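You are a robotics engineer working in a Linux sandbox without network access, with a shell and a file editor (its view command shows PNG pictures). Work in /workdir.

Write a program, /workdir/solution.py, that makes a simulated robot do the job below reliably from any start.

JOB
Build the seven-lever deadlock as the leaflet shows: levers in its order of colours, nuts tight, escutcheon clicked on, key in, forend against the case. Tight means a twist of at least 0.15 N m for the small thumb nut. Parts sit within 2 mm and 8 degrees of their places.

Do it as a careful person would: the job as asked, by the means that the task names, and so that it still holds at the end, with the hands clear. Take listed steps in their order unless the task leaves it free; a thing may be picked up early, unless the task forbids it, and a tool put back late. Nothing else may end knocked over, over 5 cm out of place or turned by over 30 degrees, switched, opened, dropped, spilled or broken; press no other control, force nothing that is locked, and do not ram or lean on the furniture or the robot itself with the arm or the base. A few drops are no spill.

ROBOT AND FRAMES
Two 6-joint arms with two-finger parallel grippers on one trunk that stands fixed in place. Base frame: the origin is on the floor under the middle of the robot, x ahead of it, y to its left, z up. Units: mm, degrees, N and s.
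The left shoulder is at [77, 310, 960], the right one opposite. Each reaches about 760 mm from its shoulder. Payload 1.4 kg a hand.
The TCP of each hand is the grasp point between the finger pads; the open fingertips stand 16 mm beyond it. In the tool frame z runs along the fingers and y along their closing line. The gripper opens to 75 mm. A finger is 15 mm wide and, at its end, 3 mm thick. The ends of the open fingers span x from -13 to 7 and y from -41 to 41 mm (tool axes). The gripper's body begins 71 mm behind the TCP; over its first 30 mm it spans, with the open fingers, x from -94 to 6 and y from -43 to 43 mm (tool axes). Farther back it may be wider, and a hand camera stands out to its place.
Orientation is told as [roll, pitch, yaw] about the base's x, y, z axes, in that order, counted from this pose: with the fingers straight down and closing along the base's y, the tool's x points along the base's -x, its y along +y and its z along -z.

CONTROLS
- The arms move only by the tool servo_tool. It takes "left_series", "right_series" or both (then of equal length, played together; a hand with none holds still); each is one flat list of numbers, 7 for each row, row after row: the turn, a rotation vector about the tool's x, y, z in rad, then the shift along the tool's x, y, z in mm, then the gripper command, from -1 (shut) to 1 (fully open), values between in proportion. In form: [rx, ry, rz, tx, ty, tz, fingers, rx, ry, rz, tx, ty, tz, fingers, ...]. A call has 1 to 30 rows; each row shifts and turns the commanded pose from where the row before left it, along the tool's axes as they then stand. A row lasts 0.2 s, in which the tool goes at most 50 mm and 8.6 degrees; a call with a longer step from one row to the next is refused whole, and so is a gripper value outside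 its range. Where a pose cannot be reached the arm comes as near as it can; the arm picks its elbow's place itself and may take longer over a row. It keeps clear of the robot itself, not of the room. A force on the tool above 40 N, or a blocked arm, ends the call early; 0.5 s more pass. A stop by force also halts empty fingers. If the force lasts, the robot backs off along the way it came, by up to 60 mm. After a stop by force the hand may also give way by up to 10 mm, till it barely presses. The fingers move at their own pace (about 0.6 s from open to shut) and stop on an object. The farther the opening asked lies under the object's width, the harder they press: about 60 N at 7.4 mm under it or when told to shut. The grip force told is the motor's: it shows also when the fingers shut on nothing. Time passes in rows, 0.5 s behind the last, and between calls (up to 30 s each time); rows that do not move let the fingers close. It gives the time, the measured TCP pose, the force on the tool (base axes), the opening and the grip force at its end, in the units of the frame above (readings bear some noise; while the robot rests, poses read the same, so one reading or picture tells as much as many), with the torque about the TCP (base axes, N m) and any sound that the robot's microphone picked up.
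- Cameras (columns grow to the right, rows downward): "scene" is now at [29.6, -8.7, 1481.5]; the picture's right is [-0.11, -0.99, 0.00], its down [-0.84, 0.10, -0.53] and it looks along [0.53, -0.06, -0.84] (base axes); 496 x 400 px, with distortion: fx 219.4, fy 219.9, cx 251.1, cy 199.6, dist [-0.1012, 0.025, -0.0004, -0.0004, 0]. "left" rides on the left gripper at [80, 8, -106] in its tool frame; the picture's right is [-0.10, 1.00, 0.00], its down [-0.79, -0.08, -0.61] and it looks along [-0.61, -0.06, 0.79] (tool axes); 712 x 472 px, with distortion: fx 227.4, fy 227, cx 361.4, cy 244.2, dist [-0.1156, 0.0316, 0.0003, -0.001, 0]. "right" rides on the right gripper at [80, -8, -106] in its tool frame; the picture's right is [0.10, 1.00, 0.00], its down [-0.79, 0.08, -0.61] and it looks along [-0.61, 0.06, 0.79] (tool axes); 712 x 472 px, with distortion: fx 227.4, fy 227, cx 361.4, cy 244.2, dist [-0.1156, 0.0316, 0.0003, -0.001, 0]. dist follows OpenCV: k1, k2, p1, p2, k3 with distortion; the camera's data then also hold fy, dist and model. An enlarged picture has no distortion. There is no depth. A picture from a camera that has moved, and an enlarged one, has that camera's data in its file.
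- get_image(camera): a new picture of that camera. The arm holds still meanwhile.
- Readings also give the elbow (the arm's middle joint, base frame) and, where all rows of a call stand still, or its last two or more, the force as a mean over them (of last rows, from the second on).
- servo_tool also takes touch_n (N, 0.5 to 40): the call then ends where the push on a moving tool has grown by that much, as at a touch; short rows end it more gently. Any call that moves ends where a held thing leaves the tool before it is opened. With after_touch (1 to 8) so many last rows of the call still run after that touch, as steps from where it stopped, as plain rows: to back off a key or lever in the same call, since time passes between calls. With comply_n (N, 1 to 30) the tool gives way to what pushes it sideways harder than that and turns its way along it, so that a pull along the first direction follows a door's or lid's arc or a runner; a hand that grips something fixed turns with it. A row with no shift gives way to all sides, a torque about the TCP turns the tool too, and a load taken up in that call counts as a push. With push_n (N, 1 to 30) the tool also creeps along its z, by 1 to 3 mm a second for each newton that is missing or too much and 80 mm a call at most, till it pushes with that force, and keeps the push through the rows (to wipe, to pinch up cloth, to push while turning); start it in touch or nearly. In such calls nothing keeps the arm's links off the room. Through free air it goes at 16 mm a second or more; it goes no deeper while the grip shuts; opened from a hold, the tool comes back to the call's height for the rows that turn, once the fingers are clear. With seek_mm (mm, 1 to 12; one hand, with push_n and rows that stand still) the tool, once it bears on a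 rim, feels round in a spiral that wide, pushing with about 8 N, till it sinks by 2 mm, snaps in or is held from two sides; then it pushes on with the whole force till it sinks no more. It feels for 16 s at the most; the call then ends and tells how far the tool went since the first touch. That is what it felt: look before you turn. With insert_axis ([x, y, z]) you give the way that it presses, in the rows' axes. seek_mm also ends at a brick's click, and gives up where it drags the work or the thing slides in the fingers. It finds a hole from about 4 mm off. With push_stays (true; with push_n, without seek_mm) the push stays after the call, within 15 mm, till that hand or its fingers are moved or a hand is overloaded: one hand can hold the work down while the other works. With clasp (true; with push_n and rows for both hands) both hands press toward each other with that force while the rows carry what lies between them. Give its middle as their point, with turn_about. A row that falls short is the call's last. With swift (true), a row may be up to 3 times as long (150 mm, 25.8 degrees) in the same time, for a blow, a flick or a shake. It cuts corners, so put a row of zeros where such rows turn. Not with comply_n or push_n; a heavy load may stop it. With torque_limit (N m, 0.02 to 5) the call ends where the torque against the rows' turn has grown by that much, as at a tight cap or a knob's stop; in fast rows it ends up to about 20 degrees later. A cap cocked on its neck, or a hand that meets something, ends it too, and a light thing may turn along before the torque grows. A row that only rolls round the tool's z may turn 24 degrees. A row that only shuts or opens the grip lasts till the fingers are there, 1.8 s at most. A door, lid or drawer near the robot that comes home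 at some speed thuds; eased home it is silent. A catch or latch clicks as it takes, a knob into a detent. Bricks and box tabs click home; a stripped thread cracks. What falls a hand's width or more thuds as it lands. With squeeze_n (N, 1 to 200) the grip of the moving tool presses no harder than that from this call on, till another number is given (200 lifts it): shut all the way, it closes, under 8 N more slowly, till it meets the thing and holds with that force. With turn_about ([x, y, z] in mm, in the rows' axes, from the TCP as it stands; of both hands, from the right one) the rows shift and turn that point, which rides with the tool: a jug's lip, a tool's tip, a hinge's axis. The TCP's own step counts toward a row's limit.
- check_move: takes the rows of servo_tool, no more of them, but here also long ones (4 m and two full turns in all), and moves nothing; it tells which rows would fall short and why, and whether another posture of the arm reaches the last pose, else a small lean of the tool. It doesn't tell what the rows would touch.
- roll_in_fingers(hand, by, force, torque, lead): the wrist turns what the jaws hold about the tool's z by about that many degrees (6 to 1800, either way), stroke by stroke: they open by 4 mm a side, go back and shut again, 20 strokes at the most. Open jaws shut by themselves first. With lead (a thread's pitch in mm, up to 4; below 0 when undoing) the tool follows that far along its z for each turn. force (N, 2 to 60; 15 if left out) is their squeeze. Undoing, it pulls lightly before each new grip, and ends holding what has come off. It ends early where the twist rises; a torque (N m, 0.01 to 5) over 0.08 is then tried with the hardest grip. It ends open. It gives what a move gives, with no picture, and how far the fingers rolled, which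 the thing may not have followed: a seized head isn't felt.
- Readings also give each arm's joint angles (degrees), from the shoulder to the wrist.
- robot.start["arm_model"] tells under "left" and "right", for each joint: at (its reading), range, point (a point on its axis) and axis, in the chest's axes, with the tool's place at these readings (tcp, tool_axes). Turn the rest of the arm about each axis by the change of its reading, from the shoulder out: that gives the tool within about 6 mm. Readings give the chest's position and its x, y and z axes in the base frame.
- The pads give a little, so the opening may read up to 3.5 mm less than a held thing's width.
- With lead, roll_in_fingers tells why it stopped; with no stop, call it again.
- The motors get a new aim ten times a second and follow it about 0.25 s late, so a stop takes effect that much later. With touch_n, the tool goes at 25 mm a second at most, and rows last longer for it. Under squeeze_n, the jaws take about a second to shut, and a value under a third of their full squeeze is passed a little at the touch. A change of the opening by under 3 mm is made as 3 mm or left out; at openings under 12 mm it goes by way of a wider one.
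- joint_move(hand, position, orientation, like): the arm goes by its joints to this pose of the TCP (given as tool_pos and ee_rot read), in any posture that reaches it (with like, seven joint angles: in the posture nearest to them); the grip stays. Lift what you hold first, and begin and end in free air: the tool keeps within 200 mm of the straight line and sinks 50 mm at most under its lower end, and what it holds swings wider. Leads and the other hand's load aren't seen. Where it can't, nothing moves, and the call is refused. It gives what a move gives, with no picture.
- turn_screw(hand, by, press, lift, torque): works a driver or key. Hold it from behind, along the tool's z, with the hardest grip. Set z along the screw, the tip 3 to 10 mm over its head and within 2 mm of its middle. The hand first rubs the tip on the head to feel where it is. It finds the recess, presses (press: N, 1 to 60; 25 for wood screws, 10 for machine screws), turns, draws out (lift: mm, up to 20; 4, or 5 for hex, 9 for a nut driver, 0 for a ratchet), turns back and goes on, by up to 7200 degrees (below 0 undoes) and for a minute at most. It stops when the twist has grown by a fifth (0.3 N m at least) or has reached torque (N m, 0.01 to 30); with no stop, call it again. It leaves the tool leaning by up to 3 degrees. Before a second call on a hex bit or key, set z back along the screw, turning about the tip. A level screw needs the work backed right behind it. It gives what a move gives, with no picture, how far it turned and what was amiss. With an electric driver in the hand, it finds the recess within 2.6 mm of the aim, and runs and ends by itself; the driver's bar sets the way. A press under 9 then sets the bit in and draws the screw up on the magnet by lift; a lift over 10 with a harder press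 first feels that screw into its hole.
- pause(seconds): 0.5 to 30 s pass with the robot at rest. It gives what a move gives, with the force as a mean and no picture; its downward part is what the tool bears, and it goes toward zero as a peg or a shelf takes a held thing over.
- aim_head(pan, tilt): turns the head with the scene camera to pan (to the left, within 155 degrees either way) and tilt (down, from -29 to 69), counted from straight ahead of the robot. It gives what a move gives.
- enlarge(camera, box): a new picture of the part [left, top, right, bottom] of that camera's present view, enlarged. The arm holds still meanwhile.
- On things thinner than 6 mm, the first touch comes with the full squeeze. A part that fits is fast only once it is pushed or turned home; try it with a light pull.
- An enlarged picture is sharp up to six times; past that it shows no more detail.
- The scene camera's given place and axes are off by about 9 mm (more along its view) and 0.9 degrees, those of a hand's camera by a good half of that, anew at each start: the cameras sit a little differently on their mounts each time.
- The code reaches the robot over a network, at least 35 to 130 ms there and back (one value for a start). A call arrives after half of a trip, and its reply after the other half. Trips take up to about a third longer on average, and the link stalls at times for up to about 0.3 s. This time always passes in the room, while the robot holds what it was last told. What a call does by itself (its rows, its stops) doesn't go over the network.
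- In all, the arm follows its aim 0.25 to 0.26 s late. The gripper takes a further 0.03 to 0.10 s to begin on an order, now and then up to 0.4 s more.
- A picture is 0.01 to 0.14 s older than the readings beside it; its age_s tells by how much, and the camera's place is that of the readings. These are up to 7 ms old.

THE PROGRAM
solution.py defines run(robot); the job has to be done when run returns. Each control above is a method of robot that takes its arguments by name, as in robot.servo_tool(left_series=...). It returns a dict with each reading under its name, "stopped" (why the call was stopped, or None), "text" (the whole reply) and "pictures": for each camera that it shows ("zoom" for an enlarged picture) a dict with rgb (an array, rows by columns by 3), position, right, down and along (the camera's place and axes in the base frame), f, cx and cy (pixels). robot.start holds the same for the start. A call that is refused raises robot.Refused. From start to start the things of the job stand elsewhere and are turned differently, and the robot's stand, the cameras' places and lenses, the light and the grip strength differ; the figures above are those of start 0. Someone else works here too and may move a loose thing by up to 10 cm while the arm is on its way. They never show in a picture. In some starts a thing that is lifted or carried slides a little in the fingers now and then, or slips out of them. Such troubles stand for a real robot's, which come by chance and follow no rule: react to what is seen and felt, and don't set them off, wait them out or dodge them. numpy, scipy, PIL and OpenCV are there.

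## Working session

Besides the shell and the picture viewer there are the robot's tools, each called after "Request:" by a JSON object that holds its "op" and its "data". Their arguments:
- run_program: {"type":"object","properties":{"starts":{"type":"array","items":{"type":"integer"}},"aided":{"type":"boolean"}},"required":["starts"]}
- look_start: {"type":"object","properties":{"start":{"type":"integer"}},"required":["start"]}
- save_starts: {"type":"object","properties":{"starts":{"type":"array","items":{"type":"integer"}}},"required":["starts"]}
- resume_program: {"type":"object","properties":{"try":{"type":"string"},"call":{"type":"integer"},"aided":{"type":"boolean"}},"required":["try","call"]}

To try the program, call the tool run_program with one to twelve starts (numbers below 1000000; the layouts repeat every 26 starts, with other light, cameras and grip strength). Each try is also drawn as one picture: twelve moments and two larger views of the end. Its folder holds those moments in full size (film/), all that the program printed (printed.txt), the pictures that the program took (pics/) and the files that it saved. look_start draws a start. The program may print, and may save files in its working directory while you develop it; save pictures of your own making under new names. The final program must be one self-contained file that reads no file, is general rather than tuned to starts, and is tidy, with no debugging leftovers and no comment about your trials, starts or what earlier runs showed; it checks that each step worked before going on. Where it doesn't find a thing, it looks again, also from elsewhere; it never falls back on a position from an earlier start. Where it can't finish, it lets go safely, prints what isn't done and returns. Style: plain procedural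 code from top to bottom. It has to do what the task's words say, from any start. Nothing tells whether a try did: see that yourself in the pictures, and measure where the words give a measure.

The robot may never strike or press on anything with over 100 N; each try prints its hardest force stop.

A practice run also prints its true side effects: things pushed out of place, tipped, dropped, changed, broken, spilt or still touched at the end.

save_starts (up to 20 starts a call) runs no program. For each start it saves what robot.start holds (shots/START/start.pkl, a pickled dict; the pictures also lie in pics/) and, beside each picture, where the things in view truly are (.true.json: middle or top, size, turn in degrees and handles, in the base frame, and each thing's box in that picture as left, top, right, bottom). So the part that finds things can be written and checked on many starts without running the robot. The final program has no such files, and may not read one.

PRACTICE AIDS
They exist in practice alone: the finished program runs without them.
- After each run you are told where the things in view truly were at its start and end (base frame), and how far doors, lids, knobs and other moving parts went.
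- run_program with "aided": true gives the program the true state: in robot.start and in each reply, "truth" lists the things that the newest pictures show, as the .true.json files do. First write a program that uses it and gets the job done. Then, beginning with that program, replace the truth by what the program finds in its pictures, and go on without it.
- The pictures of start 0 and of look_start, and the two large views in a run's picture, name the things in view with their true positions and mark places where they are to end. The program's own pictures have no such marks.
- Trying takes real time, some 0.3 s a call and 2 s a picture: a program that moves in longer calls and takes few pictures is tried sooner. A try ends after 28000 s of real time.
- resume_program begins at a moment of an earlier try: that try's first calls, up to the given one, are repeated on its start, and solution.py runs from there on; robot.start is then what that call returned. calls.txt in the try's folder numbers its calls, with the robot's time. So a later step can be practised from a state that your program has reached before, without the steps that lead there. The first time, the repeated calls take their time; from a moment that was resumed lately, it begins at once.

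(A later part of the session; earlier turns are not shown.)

```bash
cd /workdir/dev; wc -l *.py; cat kin.py shape.py parts.py
```

```text
   177 act.py
    19 build.py
    35 c3.py
     5 c4.py
    26 c5.py
    12 c6.py
     6 c7.py
    17 c8.py
    18 c9.py
    55 dbg.py
    67 e1.py
    20 e2.py
     4 ed.py
    27 f1.py
   286 fit.py
  1689 full.py
   174 grasp.py
    79 harness.py
    49 job.py
    29 k1.py
   126 kin.py
   373 look.py
    17 lv.py
    37 m1.py
    38 m2.py
    10 m3.py
     7 old.py
    20 p1.py
    30 p2.py
    14 p3.py
    10 p4.py
   121 parts.py
    90 plan.py
    60 rob0.py
    13 s1.py
    16 s2.py
    18 s3.py
    20 s4.py
   195 see.py
    96 shape.py
    21 sm.py
     6 v.py
    29 vw.py
    29 w2.py
  4190 total
import cv2
import numpy as np
from scipy.spatial.transform import Rotation

# ---------------------------------------------------------------- poses
FINGERS_DOWN = np.diag([-1.0, 1.0, -1.0])


def pose(p=(0, 0, 0), R=None):
    T = np.eye(4)
    T[:3, 3] = p
    if R is not None:
        T[:3, :3] = R
    return T


def rot(v):
    """Rotation matrix of a rotation vector in degrees."""
    return cv2.Rodrigues(np.radians(np.array(v, float)))[0]


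def rotvec(R):
    return np.degrees(Rotation.from_matrix(R).as_rotvec())


def flat(x=0.0, y=0.0, z=0.0, yaw=0.0):
    return pose((x, y, z), rot((0, 0, yaw)))


def inv(T):
    return pose(-T[:3, :3].T @ T[:3, 3], T[:3, :3].T)


def apply(T, pts):
    return np.asarray(pts, float) @ T[:3, :3].T + T[:3, 3]


def yaw_of(T):
    return np.degrees(np.arctan2(T[1, 0], T[0, 0]))


def tilt_of(T):
    return np.degrees(np.arccos(np.clip(T[2, 2], -1, 1)))


def wrap(a):
    return (a + 180.0) % 360.0 - 180.0


def gap(A, B):
    """Distance in mm and angle in degrees between two poses."""
    return np.linalg.norm(A[:3, 3] - B[:3, 3]), np.linalg.norm(rotvec(A[:3, :3].T @ B[:3, :3]))


def blend(A, B, s):
    return pose(A[:3, 3] + s * (B[:3, 3] - A[:3, 3]), A[:3, :3] @ rot(s * rotvec(A[:3, :3].T @ B[:3, :3])))


def shifted(T, d):
    return pose(T[:3, 3] + np.asarray(d, float), T[:3, :3])


# ---------------------------------------------------------------- arm kinematics
SIGN = {"left": 1.0, "right": -1.0}
Q_LOW = np.array([-148.0, -88, 22, -88, 2, -118])
Q_HIGH = np.array([173.0, 118, 175, 88, 178, 118])
SHOULDER_Z = 960.0
UPPER, FORE, FORE_BEND = 264.0, np.hypot(60, 245), np.degrees(np.arctan2(60, 245))
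WRIST, HAND_Z, HAND_X = 74.0, 166.3, 44.0


def links(side, q):
    """Elbow, wrist joint, wrist centre and tool pose for the six joint angles."""
    s = SIGN[side]
    R = rot((0, 0, -s * q[0]))
    p = np.array([60.0, 300 * s, SHOULDER_Z]) + R @ (20, 0, 0)
    elbow = p + R @ rot((0, q[1], 0)) @ (0, 0, UPPER)
    joint = elbow + R @ rot((0, q[1] + q[2], 0)) @ (-60, 0, 245)
    R = R @ rot((0, q[1] + q[2] + q[3], 0))
    centre = joint + R @ (0, 0, WRIST)
    R = R @ rot((-s * q[4], 0, 0)) @ rot((0, q[5], 0)) @ rot((90 * s, 0, 0))
    return elbow, joint, centre, pose(centre + R @ (HAND_X, 0, HAND_Z), R)


def forward(side, q):
    return links(side, q)[3]


def inverse(side, T):
    """Joint angles (elbow up) for a tool pose, and the least room left to a joint's end in degrees."""
    s = SIGN[side]
    R = T[:3, :3]
    w = T[:3, 3] - R @ (HAND_X, 0, HAND_Z) - (60.0, 300 * s, SHOULDER_Z)
    a = np.arctan2(w[1], w[0])
    c, n = np.cos(a), np.sin(a)
    L = np.array([[c, n, 0], [-n, c, 0], [0, 0, 1]]) @ R
    pitch = np.arctan2(L[0, 2], L[2, 2]) % (2 * np.pi)
    r = np.hypot(w[0], w[1]) - 20 - WRIST * np.sin(pitch)
    h = w[2] - WRIST * np.cos(pitch)
    k = (r * r + h * h - UPPER ** 2 - FORE ** 2) / (2 * UPPER * FORE)
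    bend = np.arccos(np.clip(k, -1, 1))
    q1 = np.arctan2(r, h) - np.arctan2(FORE * np.sin(bend), UPPER + FORE * np.cos(bend))
    c, n = np.cos(pitch), np.sin(pitch)
    M = np.array([[c, 0, -n], [0, 1, 0], [n, 0, c]]) @ L
    q4 = np.arctan2(M[2, 2], -s * M[1, 2])
    q5 = np.arctan2(s * M[0, 1], M[0, 0])
    q = np.degrees([-s * a, q1, bend, pitch - q1 - bend, q4, q5]) + (0, 0, FORE_BEND, -FORE_BEND, 0, 0)
    room = min((q - Q_LOW).min(), (Q_HIGH - q).min(), np.degrees(bend) - 12 if k < 1 else -12 - 100 * (k - 1))
    return q, room


def read_pose(reply, side):
    R = Rotation.from_euler("xyz", reply[side + "_ee_rot"], degrees=True).as_matrix()
    return pose(reply[side + "_tool_pos"], R @ FINGERS_DOWN)


def tool_pose(p, yaw=0.0, lean=0.0):
    """Fingers down, turned by yaw about the vertical, then leaned about their closing line."""
    return pose(p, rot((0, 0, yaw)) @ FINGERS_DOWN @ rot((0, lean, 0)))


def jacobian(side, q):
    """Shift (mm) and turn (rad) of the tool, in base axes, for each radian of each joint."""
    T = forward(side, q)
    steps = [forward(side, q + 0.01 * e) for e in np.eye(6)]
    return np.array([np.r_[S[:3, 3] - T[:3, 3], np.radians(rotvec(S[:3, :3] @ T[:3, :3].T))] for S in steps]).T / np.radians(0.01)
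import numpy as np
from kin import *

# ---------------------------------------------------------------- solid shapes
# A shape is a dict: "quads" (its faces, for hiding), "ends" (its edges), "sides" (the two face normals at each edge).


def circle(x, y, d, n=24, turn=0.0):
    a = np.radians(turn) + np.arange(n) * 2 * np.pi / n
    return np.stack([x + d / 2 * np.cos(a), y + d / 2 * np.sin(a)], 1)


def rect(x0, x1, y0, y1, r=0.0):
    if not r:
        return np.array([(x0, y0), (x1, y0), (x1, y1), (x0, y1)], float)
    mids = ((x0 + r, y0 + r), (x1 - r, y0 + r), (x1 - r, y1 - r), (x0 + r, y1 - r))
    return np.concatenate([circle(x, y, 2 * r, 16, 180 + 90 * k)[:5] for k, (x, y) in enumerate(mids)])


def keyhole(y, d, width, end):
    """Outline of a keyhole: round at y, its slot reaching down to end."""
    a = np.arcsin(width / d)
    t = np.linspace(a, 2 * np.pi - a, 19) - np.pi / 2
    return np.vstack([np.stack([d / 2 * np.cos(t), y + d / 2 * np.sin(t)], 1), [(-width / 2, end), (width / 2, end)]])


def cap(rings, z, up):
    """Cuts a flat face with holes into trapezoids."""
    a = np.concatenate(rings).astype(float)
    b = np.concatenate([np.roll(r, -1, 0) for r in rings])
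    xs = np.unique(np.round(a[:, 0], 3))
    quads = []
    for x0, x1 in zip(xs[:-1], xs[1:]):
        k = (a[:, 0] > (x0 + x1) / 2) != (b[:, 0] > (x0 + x1) / 2)
        y = a[k, 1:] + (np.array([x0, x1]) - a[k, :1]) * (b[k, 1:] - a[k, 1:]) / (b[k, :1] - a[k, :1])
        y = y[np.argsort(y.sum(1))]
        for lo, hi in zip(y[0::2], y[1::2]):
            quads.append([(x0, lo[0], z), (x1, lo[1], z), (x1, hi[1] + 1e-4, z), (x0, hi[0] + 1e-4, z)][::up])
    return np.array(quads).reshape(-1, 4, 3)


def loft(levels, holes=(), foot=True):
    """A solid through the (height, outline) levels, with straight holes; foot: whether its lowest rim shows as an edge."""
    quads, ends, sides = [], [], []
    (z0, lowest), (z1, highest) = levels[0], levels[-1]
    for k, rings in enumerate([levels] + [[(z0, h), (z1, h)] for h in holes]):
        p = np.asarray(rings[0][1], float)
        way = 1 if (np.sum(p[:, 0] * np.roll(p[:, 1], -1) - p[:, 1] * np.roll(p[:, 0], -1)) > 0) == (k == 0) else -1
        rings = [np.c_[np.asarray(r, float)[::way], np.full(len(r), z)] for z, r in rings]
        below = np.tile((0.0, 0.0, -1.0), (len(p), 1))
        for i, a in enumerate(rings):
            n = np.tile((0.0, 0.0, 1.0), (len(p), 1))
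            if i + 1 < len(rings):
                b = rings[i + 1]
                n = np.cross(np.roll(b, -1, 0) - a, b - np.roll(a, -1, 0))
                n /= np.linalg.norm(n, axis=1, keepdims=True)
                quads.append(np.stack([a, np.roll(a, -1, 0), np.roll(b, -1, 0), b], 1))
                ends.append(np.stack([a, b], 1))
                sides.append(np.stack([n, np.roll(n, 1, 0)], 1))
            if i or foot:
                ends.append(np.stack([a, np.roll(a, -1, 0)], 1))
                sides.append(np.stack([n, below], 1))
            below = n
    quads += [cap([lowest, *holes], z0, -1), cap([highest, *holes], z1, 1)]
    return {"quads": np.concatenate(quads), "ends": np.concatenate(ends), "sides": np.concatenate(sides)}


def solid(outline, z0, z1, holes=(), foot=True):
    return loft([(z0, outline), (z1, outline)], holes, foot)


def block(x0, x1, y0, y1, z0, z1, foot=True):
    return solid(rect(x0, x1, y0, y1), z0, z1, foot=foot)


def pin(x, y, d, z0, z1, tip, taper):
    return loft([(z0, circle(x, y, d)), (z1 - taper, circle(x, y, d)), (z1, circle(x, y, tip))])


def cushion(x0, x1, y0, y1, z0, z1, r):
    """A block with rounded edges."""
    steps = ((z0, 0), (z1 - r, 0), (z1 - 0.5 * r, 0.134 * r), (z1 - 0.134 * r, 0.5 * r), (z1, 0.95 * r))
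    return loft([(z, rect(x0 + e, x1 - e, y0 + e, y1 - e, r - e)) for z, e in steps])


def join(*shapes):
    return {k: np.concatenate([s[k] for s in shapes]) for k in ("quads", "ends", "sides")}


def placed(shape, T):
    return {"quads": apply(T, shape["quads"]), "ends": apply(T, shape["ends"]), "sides": shape["sides"] @ T[:3, :3].T}


def plain(shape):
    """The shape as something that only hides what is behind it."""
    return {"quads": shape["quads"], "ends": shape["ends"][:0], "sides": shape["sides"][:0]}
from shape import *

# ---------------------------------------------------------------- the kit
# Each part's frame lies under its middle, with the axes that it has in the lock.
# The lock's frame lies on the table under the case: x runs toward the bolt, y toward the levers.
TABLE = 740.0
FLOOR, RIM, LEVER, TAIL, COVER = 25.0, 48.0, 2.62, 3.5, 4.0
PIVOT, POCKET, STUDS = (-32.0, 10.0), (-4.0, -15.0), ((-39.0, -17.0), (36.0, -16.0))
PIVOT_TOP, STUD_TOP = 51.4, 63.1
SHEET = rect(-210, 210, 0, 297)
PANEL_X, PANEL_Y, PANEL_W, PANEL_H = -200.7, 8.6, 66.9, 86.0
BELLIES = ((1.2, 6.5), (2.1, 7.5), (2.9, 9.0), (3.6, 10.3), (4.3, 11.0))


def upright(shape):
    """Stands a shape that was drawn lying down on edge: its x, y and z become y, z and x."""
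    return placed(shape, pose(R=[[0, 0, 1], [1, 0, 0], [0, 1, 0]]))


def case_shape():
    x, y = POCKET
    wall = [(-50, -29), (-47.24, -29), (-47.24, 26.24), (47.24, 26.24), (47.24, 23.57), (50, 23.57), (50, 29), (-50, 29)]
    return join(cushion(-65.9, 43.4, -51.27, 51.27, -0.5, 7.6, 2.15),
                *[solid(circle(-56.24, side * 41.12, 12, 6, -7.5), 7, 11.36) for side in (-1, 1)],
                block(-41.87, 31.84, -38.6, -29.35, 7, 28.9), block(-41.87, 31.84, 29.35, 38.6, 7, 28.9),
                block(-46, 37.5, -28.1, 28.1, 7, 21.8), block(-50, 50, -29, 29, 21.8, FLOOR),
                solid(wall, FLOOR, 47.6), block(-47.24, 47.24, -29, -26.24, FLOOR, 33.5), block(47.24, 50, -29, -3.4, FLOOR, 47.6),
                solid(rect(x - 9.6, x + 9.6, y - 10.6, y + 10.6), FLOOR, FLOOR + 4, [rect(x - 8.9, x + 8.9, y - 9.9, y + 9.9)]),
                pin(*PIVOT, 6, FLOOR, PIVOT_TOP, 4.16, 1.92), upright(pin(-16.8, 35.5, 4, 50, 59, 2.4, 1.6)),
                *[solid(circle(*stud, 9.07), FLOOR, RIM) for stud in STUDS], *[pin(*stud, 5, RIM, STUD_TOP, 3, 1.2) for stud in STUDS])


def lever_shape(cut):
    depth, half = BELLIES[cut]
    belly = [(5 + half * t, -12 + depth * (1 - t * t)) for t in np.linspace(-1, 1, 7)]
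    edge = [(-31, 5.8), (-31, -5.8), (-25, -9), (-14, -12), *belly, (30, -12), (31, -10.5), (31, 9), (27, 12), (-14, 12), (-25, 9)]
    low, high = 0.95 * (cut - 2) - 2, 0.95 * (cut - 2) + 2
    gate = [(3.8, -4), (9.6, -4), (9.6, low), (14, low), (14, -4), (19.8, -4), (19.8, 4), (14, 4), (14, high), (9.6, high), (9.6, 4), (3.8, 4)]
    return solid(edge, 0, LEVER, [circle(-23, 0, 6.5), gate])


def slide_shape():
    tail = [(-53.5, -10), (-22.6, -10), (-22.6, -6), (-12.3, -6), (-12.3, -10), (22.75, -10), (22.75, 10), (-53.5, 10)]
    stump = [(z, rect(-5.5 - r, -5.5 + r, -r, r)) for z, r in ((TAIL, 2.43), (20.8, 2.43), (22.4, 1.45))]
    return join(solid(tail, 0, TAIL, [rect(-49, -35.45, -3.5, 3.5)]), loft(stump), block(22.75, 53.5, -12.85, 12.85, 0, 13.3))


def cover_shape():
    x, y = POCKET
    holes = [circle(*PIVOT, 6.6), rect(x - 7.4, x + 7.4, y - 9.85, y + 9.85), *[circle(*stud, 5.8) for stud in STUDS]]
    return solid(rect(-50, 50, -29, 29, 2), 0, COVER, holes)


def key_shape():
    bow = circle(0, 0, 2, 32) * (12.8, 11) + (0, 59)
    return join(solid(circle(0, 0, 5.5), 0, 48), block(-1.2, 1.2, -9.5, -2.5, 1, 20), solid(circle(0, 0, 7.9), 38, 39.5),
                upright(solid(bow, -1.85, 1.85, [circle(0, 62.6, 7.6)])))


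def forend_shape():
    holes = [rect(-3.5, 23.5, 6, 21.5), circle(-17, 17, 6.2), circle(-37, 17, 4.8), circle(37, 17, 4.8)]
    return upright(solid(rect(-44, 44, 0, 34, 3), -2, 2, holes))


def leaflet_shape():
    """The leaflet's sheet, in its own plane, with the lines between its panels."""
    xs, ys = PANEL_X + PANEL_W * np.arange(7), PANEL_Y + PANEL_H * np.arange(4)
    lines = [[(xs[0], y), (xs[-1], y)] for y in ys] + [[(x, ys[int(k in (3, 5))]), (x, ys[-1])] for k, x in enumerate(xs)]
    lines += list(zip(SHEET, np.roll(SHEET, -1, 0)))
    strips = [np.c_[rect(-210, 210, y, y + 9), np.full(4, -0.5)] for y in range(0, 297, 9)]
    return {"quads": np.array(strips), "ends": np.pad(np.array(lines), ((0, 0), (0, 0), (0, 1))),
            "sides": np.tile([(0, 0, 1.0), (0, 0, -1.0)], (len(lines), 1, 1))}


def finger_shape():
    levels = ((-48, -66, 6.5, 1.5, 23), (-32, -46, 6.5, 1.0, 16.2), (-10.6, -27.8, 6.5, 0.2, 7.2), (7, -12.9, 6.5, 0, 3.85),
              (15.16, -5.6, 6.16, 0, 2.5), (16, -3.05, 5, 0.64, 2.3))
    return loft([(z, rect(back, front, inner, outer)) for z, back, front, inner, outer in levels], foot=False)


def fingers(opening):
    """Both fingers in the tool's frame."""
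    one = placed(SHAPES["finger"], flat(y=opening / 2))
    other = placed(one, np.diag([1.0, -1, 1, 1]))
    return {**join(one, {**other, "quads": other["quads"][:, ::-1]}), "crease": -2}


SHAPES = {
    "case": case_shape(),
    "leaflet": leaflet_shape(),
    "guide": solid(rect(-8, 8, -9, 9, 2), 0, 22, [keyhole(3.5, 6.5, 3.3, -7)]),
    "slide": slide_shape(),
    "lever": lever_shape(2),
    "cover": cover_shape(),
    "nut": join(loft([(2.75, circle(0, 0, 20.3, 48)), (11, circle(0, 0, 19.95, 48))], [circle(0, 0, 5.4)]), solid(circle(0, 0, 12), 0, 2.75)),
    "escutcheon": join(solid(rect(-10.8, 10.8, -13.3, 13.3, 6.7), 4, 12, [keyhole(3.4, 6.55, 3.3, -7.2)]), block(-7, 7, -9, 9, 0, 4)),
    "key": key_shape(),
    "forend": forend_shape(),
    "finger": finger_shape(),
}
# What some of the parts rest on at first, in the part's frame, and how high it holds them.
STANDS = {
    "lever": (18.0, plain(join(block(-29, 29, -31, 31, -18, -8), block(-20, -14, -31, 31, -8, 0), block(14, 20, -31, 31, -8, 0)))),
    "cover": (18.0, join(block(-35, 35, -27, 27, -18, -8), block(-35, 35, -17.9, -12.1, -8, 0), block(-35, 35, 12.1, 17.9, -8, 0))),
    "key": (6.0, block(-30, 30, -31.5, 24.5, -6, 21.7)),
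    "forend": (6.0, block(-22, 22, -52, 52, -6, 7.8)),
}
# Flat outlines by which each kind is searched for on the whole top.
MARKS = {
    "case": SHAPES["case"],
    "guide": solid(rect(-8, 8, -9, 9, 2), 21.5, 22, [keyhole(3.5, 6.5, 3.3, -7)]),
    "slide": solid(rect(-53.5, 22.75, -10, 10), 3, TAIL, [rect(-49, -35.5, -3.5, 3.5)]),
    "lever": SHAPES["lever"],
    "cover": STANDS["cover"][1],
    "nut": solid(circle(0, 0, 20), 10.5, 11, [circle(0, 0, 5.4)]),
    "escutcheon": solid(rect(-10.8, 10.8, -13.3, 13.3, 6.7), 11.5, 12, [keyhole(3.4, 6.55, 3.3, -7.2)]),
    "key": block(-30, 30, -31.5, 24.5, 21.2, 21.7),
    "forend": block(-22, 22, -52, 52, 7.3, 7.8),
}
# The plate that carries the arms, and the head's mast.
ROBOT = plain(join(block(-100, 168, -410, 410, 880, 893), block(-100, 70, -50, 50, 893, 1300)))
```

```bash
cd /workdir/dev; cat see.py act.py plan.py
```

```text
import cv2
import numpy as np
from kin import *
from shape import *

# ---------------------------------------------------------------- fitting shapes to pictures
# A view is an enlarged picture with its pinhole data, its edge gradients and the camera's pose as read.


def gradients(tone, sigma):
    """The colour gradients' products xx, xy and yy, in units of the picture's noise."""
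    g = cv2.GaussianBlur(tone, (0, 0), sigma)
    gx, gy = (cv2.Sobel(g, cv2.CV_32F, i, 1 - i, ksize=3, scale=sigma / 8) for i in (1, 0))
    tensor = np.stack([np.einsum("ijk,ijk->ij", a, b) for a, b in ((gx, gx), (gx, gy), (gy, gy))], 2)
    noise = np.sqrt(np.median(tensor[::3, ::3, 0] + tensor[::3, ::3, 2]))
    return tensor / np.float32(0.008 + 2 * noise) ** 2


def camera_pose(pic):
    u, _, vt = np.linalg.svd(np.stack([pic["right"], pic["down"], pic["along"]], 1))
    return pose(pic["position"], u @ vt)


def make_view(pic):
    tone = np.log(pic["rgb"].astype(np.float32) + 25.0)
    return {"rgb": pic["rgb"], "tone": tone, "fine": gradients(tone, 1.0), "coarse": gradients(tone, 1.8),
            "f": pic["f"], "c": np.array([pic["cx"], pic["cy"]]), "size": np.array(tone.shape[1::-1]), "pose": camera_pose(pic)}


def pixels(view, P):
    return P[..., :2] / np.maximum(P[..., 2:], 1e-3) * view["f"] + view["c"]


def hidden(P, quads, slack=0.3):
    """Which of the points (camera frame) lie behind one of the faces."""
    n = np.cross(quads[:, 2] - quads[:, 0], quads[:, 3] - quads[:, 1])
    d = np.einsum("ij,ij->i", n, quads[:, 0])
    uv = quads[..., :2] / np.maximum(quads[..., 2:], 1e-3)
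    at = P[:, :2] / P[:, 2:]
    keep = (d < 0) & (uv.max(1) > at.min(0)).all(1) & (uv.min(1) < at.max(0)).all(1)
    quads, n, d = quads[keep], n[keep], d[keep]
    walls = np.cross(quads, np.roll(quads, -1, 1))
    near = P * (1 - slack / np.linalg.norm(P, axis=1, keepdims=True))
    i, j = np.nonzero((P @ walls[:, 0].T <= 0) & (P @ walls[:, 2].T <= 0))
    hit = (np.einsum("ikj,ij->ik", walls[j][:, 1::2], P[i]) <= 0).all(1) & (np.einsum("ij,ij->i", near[i], n[j]) < d[j])
    out = np.zeros(len(P), bool)
    out[i[hit]] = True
    return out


def outline(view, shape, T, screens=None, step=4.0, margin=3.0):
    """Points along the shape's edges that show in the view: edge numbers and fractions along them."""
    ends, sides = apply(T, shape["ends"]), shape["sides"] @ T[:3, :3].T
    ray = ends.mean(1)
    facing = -np.einsum("ijk,ik->ij", sides, ray / np.linalg.norm(ray, axis=1, keepdims=True))
    sharp = np.einsum("ij,ij->i", sides[:, 0], sides[:, 1]) < shape.get("crease", 0.8)
    shown = (facing.max(1) > 0) & (sharp | (facing.min(1) <= 0)) & (ends[..., 2].min(1) > 15)
    length = np.linalg.norm(np.diff(pixels(view, ends), axis=1)[:, 0], axis=1) * shown
    total = np.cumsum(length)
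    at = np.arange(step / 2, total[-1], step)
    edge = np.searchsorted(total, at)
    part = 1 - (total[edge] - at) / length[edge]
    P = ends[edge, 0] + part[:, None] * (ends[edge, 1] - ends[edge, 0])
    uv = pixels(view, P)
    keep = ((uv > margin) & (uv < view["size"] - 1 - margin)).all(1)
    edge, part, P = edge[keep], part[keep], P[keep]
    if len(P):
        quads = apply(T, shape["quads"])
        keep = ~hidden(P, quads if screens is None else np.concatenate([quads, screens]))
        edge, part = edge[keep], part[keep]
    return edge, part


def edge_points(shape, edge, part):
    a, b = shape["ends"][edge, 0], shape["ends"][edge, 1]
    return a + part[:, None] * (b - a), (b - a) / np.linalg.norm(b - a, axis=1, keepdims=True)


def project_edges(view, T, X, along):
    """Camera points, pixels and picture normals of edge points."""
    P = apply(T, X)
    uv = pixels(view, P)
    t = pixels(view, P + 0.05 * along @ T[:3, :3].T) - uv
    t /= np.maximum(np.linalg.norm(t, axis=1, keepdims=True), 1e-9)
    return P, uv, np.stack([-t[:, 1], t[:, 0]], 1)


def across(tensor, nx, ny):
    """Strength of the picture's edges that run square to the normal."""
    return np.sqrt(np.maximum((tensor[..., 0] - tensor[..., 2]) * (nx * nx - ny * ny) + 4 * tensor[..., 1] * nx * ny, 0))


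def nearest_edges(view, uv, n, reach):
    """For each point, the offset along its normal to the likeliest edge, and that edge's weight."""
    s = np.arange(-np.ceil(2.5 * reach) - 1, np.ceil(2.5 * reach) + 1.5)
    at = (uv[:, None] + s[None, :, None] * n[:, None]).astype(np.float32)
    e = across(cv2.remap(view["coarse" if reach > 3 else "fine"], at[..., 0], at[..., 1], cv2.INTER_LINEAR), n[:, :1], n[:, 1:])
    left, mid, right = e[:, :-2], e[:, 1:-1], e[:, 2:]
    off = s[1:-1] + np.clip(0.5 * (left - right) / np.minimum(left - 2 * mid + right, -1e-6), -0.5, 0.5)
    weight = mid ** 2 / (mid ** 2 + 2.0) * ((mid > left) & (mid >= right) & (mid > 0.5)) * np.exp(-0.5 * (off / reach) ** 2)
    best = weight.argmax(1)[:, None]
    return np.take_along_axis(off, best, 1)[:, 0], np.take_along_axis(weight, best, 1)[:, 0]


def edge_jacobian(view, T, P, n, centre):
    """Change of each point's offset with a turn (degrees, about centre) and a shift of the shape, in its own axes."""
    g = np.c_[n, -np.einsum("ij,ij->i", n, P[:, :2] / P[:, 2:])] * view["f"] / P[:, 2:] @ T[:3, :3]
    return np.c_[np.radians(np.cross(apply(inv(T), P) - centre, g)), g]


def refine(view, shape, T, prior, spread, screens=None, reaches=(6, 4, 2.5, 1.5, 1.0)):
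    """Moves the shape's pose T (camera frame) onto the picture's edges.

    spread: how far it may be from prior, as turns about and shifts along the shape's axes.
    Gives the pose and the share of its outline that was found.
    """
    centre = (shape["ends"].min((0, 1)) + shape["ends"].max((0, 1))) / 2
    stiff = 1 / np.asarray(spread, float) ** 2
    score = 0.0
    for k, reach in enumerate(reaches):
        if k % 2 == 0:
            X, along = edge_points(shape, *outline(view, shape, T, screens))
        if len(X) < 20:
            return T, 0.0
        for _ in range(3):
            P, uv, n = project_edges(view, T, X, along)
            off, w = nearest_edges(view, uv, n, reach)
            J = edge_jacobian(view, T, P, n, centre)
            score = w.mean()
            w = w / (12 * reach ** 2)
            D = inv(T) @ prior
            pull = np.r_[rotvec(D[:3, :3]), apply(D, centre) - centre]
            d = np.linalg.solve(J.T @ (J * w[:, None]) + np.diag(stiff), J.T @ (w * off) + stiff * pull)
            R = rot(d[:3])
            T = T @ pose(centre - R @ centre + d[3:], R)
    return T, score


def plane_edges(view, F, half, cell):
    """For 12 directions, how well an edge shows at each cell of the picture laid onto the xy plane of F."""
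    K = np.array([[view["f"], 0, view["c"][0]], [0, view["f"], view["c"][1]], [0, 0, 1]])
    H = K @ F[:3, [0, 1, 3]] @ np.array([[cell / 2, 0, -half[0] * cell], [0, cell / 2, -half[1] * cell], [0, 0, 1]])
    size, flags = (4 * int(half[0]) + 2, 4 * int(half[1]) + 2), cv2.WARP_INVERSE_MAP | cv2.INTER_LINEAR
    tensor = gradients(cv2.warpPerspective(view["tone"], H, size, flags=flags, borderMode=cv2.BORDER_REFLECT), 1.0)
    tensor *= cv2.warpPerspective(np.ones(view["tone"].shape[:2], np.float32), H, size, flags=flags)[..., None]
    maps = []
    for a in np.arange(12) * np.pi / 12:
        e = across(tensor, np.float32(np.cos(a)), np.float32(np.sin(a))) ** 2
        e = cv2.dilate(e / (e + 3), np.ones((3, 3), np.uint8))[::2, ::2]
        maps.append(e - 0.6 * cv2.blur(e, (9, 9)))
    return maps


def scan(view, shape, guess, radius, turn, screens=None, count=3):
    """The likeliest poses of a shape that is slid in its xy plane by up to radius and turned in it by up to turn."""
    X, _ = edge_points(shape, *outline(view, shape, guess, screens, margin=-1e4))
    if len(X) < 12:
        return []
    F = guess @ flat(z=np.median(X[:, 2]))
    eye = inv(F)[:3, 3]
    cell = 2.8 * F[2, 3] / view["f"]
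    step = np.degrees(2.5 * cell / np.linalg.norm(X[:, :2], axis=1).max())
    n = int(np.ceil(turn / step - 0.5))
    yaws = np.arange(-n, n + 1) * turn / (n + 0.5)
    patterns = []
    for yaw in yaws:
        T = guess @ flat(yaw=yaw)
        X, along = edge_points(shape, *outline(view, shape, T, screens, step=6.0, margin=-1e4))
        a, b = (apply(inv(F) @ T, p) - eye for p in (X, X + 0.05 * along))
        a, b = (eye[:2] - p[:, :2] * eye[2] / p[:, 2:] for p in (a, b))
        way = np.round(np.arctan2(b[:, 0] - a[:, 0], a[:, 1] - b[:, 1]) / np.pi * 12).astype(int) % 12
        patterns.append(np.c_[way, np.clip(np.round(a / cell), -400, 400).astype(int)])
    r = np.ceil(np.ones(2) * radius / cell).astype(int)
    pad = np.abs(np.concatenate(patterns)[:, 1:]).max(0)
    maps = plane_edges(view, F, r + pad, cell)
    found = []
    for yaw, pattern in zip(yaws, patterns):
        total = np.zeros(2 * r[::-1] + 1, np.float32)
        for k, u, v in pattern + (0, *pad):
            total += maps[k][v:v + 2 * r[1] + 1, u:u + 2 * r[0] + 1]
        for _ in range(count):
            _, top, _, (u, v) = cv2.minMaxLoc(total)
            found.append((top / max(len(pattern), 1), u, v, yaw))
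            total[max(v - 3, 0):v + 4, max(u - 3, 0):u + 4] = -1e9
    best = []
    for _, u, v, yaw in sorted(found, reverse=True):
        if len(best) < count and all(max(abs(u - a), abs(v - b)) > 3 or abs(wrap(yaw - c)) > 2.5 * step for a, b, c in best):
            best.append((u, v, yaw))
    return [guess @ flat((u - r[0]) * cell, (v - r[1]) * cell, 0, yaw) for u, v, yaw in best]


def search(view, shape, guess, radius, turn, spread, screens=None, count=3):
    """The best fit of the shape near the guess, and its score."""
    fits = [refine(view, shape, T, T, spread, screens) for T in scan(view, shape, guess, radius, turn, screens, count)]
    return max(fits, key=lambda fit: fit[1], default=(guess, 0.0))
from types import SimpleNamespace
from parts import *
from see import *

# ---------------------------------------------------------------- working the robot
STIFFNESS = np.array([80.0, 80, 80, 10, 10, 10])    # N m for each radian that a joint is off its aim
FRICTION = np.array([0.14, 0.38, 0.32, 0.25, 0.18, 0.26])    # degrees by which a joint trails its aim
S = SimpleNamespace()    # all that is known: the last readings, the arms, the things


class Stuck(Exception):
    """The job cannot go on."""


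class Slipped(Exception):
    """The held part has left the fingers."""


def command(control, **args):
    reply = getattr(S.robot, control)(**args)
    S.now.update(reply)
    S.clicks += "click" in reply["text"] or "snap" in reply["text"]
    return reply


def read_joints(side):
    return inverse(side, read_pose(S.now, side))[0]


def joints(side):
    """The arm's true joint angles."""
    return read_joints(side) + S.arms[side].offset


def hand(side):
    return forward(side, joints(side))


def camera(side):
    return hand(side) @ S.arms[side].mount


def anchor(side):
    """Sets the arm's aim afresh, near where it is."""
    arm = S.arms[side]
    arm.aim = read_joints(side) + arm.bias
    T = forward(side, arm.aim)
    turn = Rotation.from_matrix(T[:3, :3] @ FINGERS_DOWN).as_euler("xyz", degrees=True)
    try:
        command("joint_move", hand=side, position=T[:3, 3].tolist(), orientation=turn.tolist(), like=S.now[side + "_joint angles"])
    except S.robot.Refused:
        arm.aim = read_joints(side)


def steps(side, a, b):
    """Poses from the joint angles a to b, none farther from the last than a row can go."""
    mm, degrees = gap(forward(side, a), forward(side, b))
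    if mm < 45 and degrees < 8 and abs(b - a).max() < 12:
        return [forward(side, b)]
    return steps(side, a, (a + b) / 2) + steps(side, (a + b) / 2, b)


def send(side, aims, **options):
    """Plays joint aims as rows; False where the arm was stopped or fell short."""
    arm = S.arms[side]
    rows, q, C = [], arm.aim, forward(side, arm.aim)
    for aim in np.clip(aims, Q_LOW, Q_HIGH):
        for T in steps(side, q, aim):
            D, C = inv(C) @ T, T
            rows.append([*np.radians(rotvec(D[:3, :3])), *D[:3, 3], arm.opening / 37.5 - 1])
        q = aim
    for k in range(0, len(rows), 30):
        reply = command("servo_tool", **{side + "_series": np.ravel(rows[k:k + 30]).tolist()}, **options)
        gone = S.held is not None and ("left the tool" in reply["text"] or reply[side + "_opening"] < 0.4 * S.width)
        if gone or reply["stopped"] or "out of reach" in reply["text"]:
            arm.aim, arm.lost = read_joints(side), True
            if gone:
                raise Slipped
            return False
    arm.aim = q
    return True


def glide(side, goals, free=True, extra=0.0, **options):
    """Leads the arm through true joint angles, aiming ahead of them by the joints' friction and sag, and by extra."""
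    arm = S.arms[side]
    q, aims = joints(side), []
    for goal, more in zip(goals, np.broadcast_to(extra, (len(goals), 6))):
        arm.way = np.clip(arm.way + (goal - q) / 0.04, -1, 1)
        aims.append(goal - arm.offset + arm.bias + arm.way * FRICTION + more)
        q = goal
    done = send(side, aims, **options)
    if done and free:
        arm.bias = np.clip(arm.bias + 0.4 * (q - joints(side)), -3, 3)
    return done


def eased(n):
    return 0.5 - 0.5 * np.cos(np.pi * np.arange(1, n + 1) / n)


def line(side, A, B, pace):
    """Joint angles along a straight way, about pace mm a row."""
    mm, degrees = gap(A, B)
    return [inverse(side, blend(A, B, s))[0] for s in eased(int(max(mm / pace, degrees / 4)) + 2)]


def settle(side, T):
    """Brings the hand to T from close by, with a fading shake that frees the joints from their friction."""
    arm, goal = S.arms[side], inverse(side, T)[0]
    shake = [FRICTION * (1, 1, -1, 1, 1, 1) * size * (-1) ** k for k, size in enumerate(np.linspace(2.3, 0.7, 8)) for _ in range(2)]
    arm.way = np.zeros(6)
    done = send(side, [goal - arm.offset + arm.bias + step for step in (*shake, 0)])
    if done:
        arm.bias = np.clip(arm.bias + 0.7 * (goal - joints(side)), -3, 3)
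    return done


def move(side, T, pace=8.0, within=None):
    """Moves the hand straight to T, and corrects till it is within so many mm."""
    if gap(hand(side), T)[0] > 4 or within is None:
        if not glide(side, line(side, hand(side), T, pace)):
            return False
    for _ in range(3):
        if within is None or gap(hand(side), T)[0] < within:
            break
        if not settle(side, T):
            return False
    return True


def set_jaws(side, opening, squeeze=200.0):
    arm = S.arms[side]
    arm.opening = float(np.clip(opening, 0, 75))
    send(side, [arm.aim], squeeze_n=squeeze)
    return S.now[side + "_opening"]


def load_angles(side, force, point=None):
    """How far the joints' aims must lie beyond them for the hand to press with that force (N) at that point."""
    T = hand(side)
    moment = np.zeros(3) if point is None else np.cross(point - T[:3, 3], force)
    return np.degrees(jacobian(side, joints(side)).T @ np.r_[force, moment] / 1000 / STIFFNESS)


def lens_pixels(name, P):
    """Where points (camera frame) lie in a camera's plain picture."""
    lens = S.lenses[name]
    xy = np.clip(P[:, :2] / np.maximum(P[:, 2:], 10), -2, 2)
    r2 = (xy ** 2).sum(1, keepdims=True)
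    return xy * (1 + lens["dist"][0] * r2 + lens["dist"][1] * r2 ** 2) * lens["f"] + (lens["cx"], lens["cy"])


def enlarge(name, low, high):
    """An enlarged picture that holds the pixels from low to high."""
    size = S.lenses[name]["size"]
    half = size * np.clip(((high - low) / size).max(), 1 / 6, 1) / 2
    mid = np.clip((low + high) / 2, half, size - half)
    return command("enlarge", camera=name, box=[int(v) for v in (*(mid - half), *(mid + half))])["pictures"]["zoom"]


def eye(name):
    """The true pose of a camera."""
    return S.head if name == "scene" else camera(name)


def look(name, points):
    """An enlarged view round the points (base frame)."""
    uv = lens_pixels(name, apply(inv(eye(name)), points))
    uv = np.clip(uv, 0, S.lenses[name]["size"])
    return {**make_view(enlarge(name, uv.min(0), uv.max(0))), "pose": eye(name), "name": name}


def corners(shape, T, margin=0.0):
    points = np.concatenate([shape["quads"].reshape(-1, 3), shape["ends"].reshape(-1, 3)])
    low, high = points.min(0) - margin, points.max(0) + margin
    return apply(T, [np.where([k & 1, k & 2, k & 4], high, low) for k in range(8)])
from act import *

# ---------------------------------------------------------------- room for the hands
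CELL = 0.5
MAP_LOW, MAP_SIZE = np.array([0.0, -750.0]), np.array([2000, 3000])
PARK = {"left": tool_pose((250, 470, 980)), "right": tool_pose((250, -470, 980))}


def surface(quads, step):
    """Points spread over faces."""
    points = []
    for a, b, c, d in quads:
        n, m = (int(max(np.linalg.norm(p), np.linalg.norm(q)) / step) + 2 for p, q in ((b - a, c - d), (d - a, c - b)))
        u, v = (g.reshape(-1, 1) for g in np.meshgrid(np.linspace(0, 1, n), np.linspace(0, 1, m)))
        points.append((a + u * (b - a)) * (1 - v) + (d + u * (c - d)) * v)
    return np.unique(np.concatenate(points).round(1), axis=0)


FINGER_POINTS = surface(SHAPES["finger"]["quads"], 2.0)
FINGER_POINTS[:, 0] -= 2.0 * (FINGER_POINTS[:, 0] < -6)
BODY_POINTS = surface(join(block(-94, 6, -43, 43, -101, -71), block(-94, 6, -50, 50, -250, -101), block(6, 105, -32, 32, -140, -88))["quads"], 12.0)


def of_kind(*kinds):
    return [thing for thing in S.things if thing.kind in kinds]


def looks(thing):
    """The thing with its stand as a camera sees it: the cover hides nothing."""
    shape = {**thing.shape, "quads": thing.shape["quads"][:0]} if thing.kind == "cover" else thing.shape
    return shape if thing.stand is None else join(shape, thing.stand)


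def height_maps(without=None):
    """The heights of all that stands on the top, in tenths of a mm: as they are, and widened by 2.5 and 10 mm."""
    shapes = [ROBOT, *S.stands, *[placed(t.stand, t.pose) for t in S.things if t.stand is not None]]
    shapes += [placed(t.shape, t.pose) for t in S.things if t is not without and t is not S.held]
    quads = np.concatenate([shape["quads"] for shape in shapes])
    quads = quads[np.cross(quads[:, 2] - quads[:, 0], quads[:, 3] - quads[:, 1])[:, 2] > 1e-3]
    top = np.zeros(MAP_SIZE[::-1], np.uint16)
    for quad in quads[np.argsort(quads[..., 2].max(1))]:
        cv2.fillConvexPoly(top, np.int32((quad[:, :2] - MAP_LOW) / CELL * 8), max(10 * (quad[:, 2].max() - TABLE), 0), shift=3)
    return {"tight": top, "near": cv2.dilate(top, np.ones((11, 11), np.uint8)), "wide": cv2.dilate(top, np.ones((41, 41), np.uint8))}


def headroom(top, points):
    """How far the points could be lowered before one of them meets something."""
    i = np.clip(np.round((points[:, :2] - MAP_LOW) / CELL).astype(int), 0, MAP_SIZE - 1)
    return (points[:, 2] - TABLE - top[i[:, 1], i[:, 0]] / 10).min()


def hand_room(maps, T, opening, margin):
    """How far the hand could be lowered from T before it meets something."""
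    finger = FINGER_POINTS + (0, opening / 2, 0)
    both = apply(T, np.concatenate([finger, finger * (1, -1, 1)]))
    return min(headroom(maps[margin], both), headroom(maps["wide"], apply(T, BODY_POINTS)) - 5)


def travel(side, T, margin=12.0):
    """Takes the hand, and what it holds, to T by the lowest way that clears everything; the other arm makes room first."""
    arm = S.arms[side]
    if S.working not in (side, None):
        park()
    S.working, arm.offset = side, arm.usual
    maps, opening = height_maps(), max(arm.opening, S.now[side + "_opening"])
    load = np.zeros((1, 3)) if S.held is None else apply(S.in_hand, surface(S.held.shape["quads"], 8.0))
    for _ in range(3):
        if arm.lost:
            arm.lost = False
            glide(side, line(side, hand(side), shifted(hand(side), (0, 0, 15)), 8))
            anchor(side)
        start = hand(side)
        for height in TABLE + np.arange(20, 320, 15):
            A, B = (shifted(P, (0, 0, max(height - P[2, 3], 0))) for P in (start, T))
            a, b = (np.clip(inverse(side, P)[0], Q_LOW + 4, Q_HIGH - 4) for P in (A, B))
            mm, degrees = gap(A, B)
            way = [a + s * (b - a) for s in eased(int(max(mm / 24, degrees / 4.5, abs(b - a).max() / 5)) + 2)]
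            poses = [forward(side, a + s * (b - a)) for s in np.linspace(0, 1, 2 * len(way))]
            if all(min(hand_room(maps, P, opening, "wide"), headroom(maps["wide"], apply(P, load))) > margin for P in poses):
                break
        up, down = (line(side, P, Q, 14) if gap(P, Q)[0] > 1 else [] for P, Q in ((start, poses[0]), (poses[-1], T)))
        if glide(side, up + way + down):
            return
    raise Stuck(f"the {side} arm is stopped on its way")


def park():
    if S.working:
        travel(S.working, PARK[S.working], 25)
    S.working = None
```

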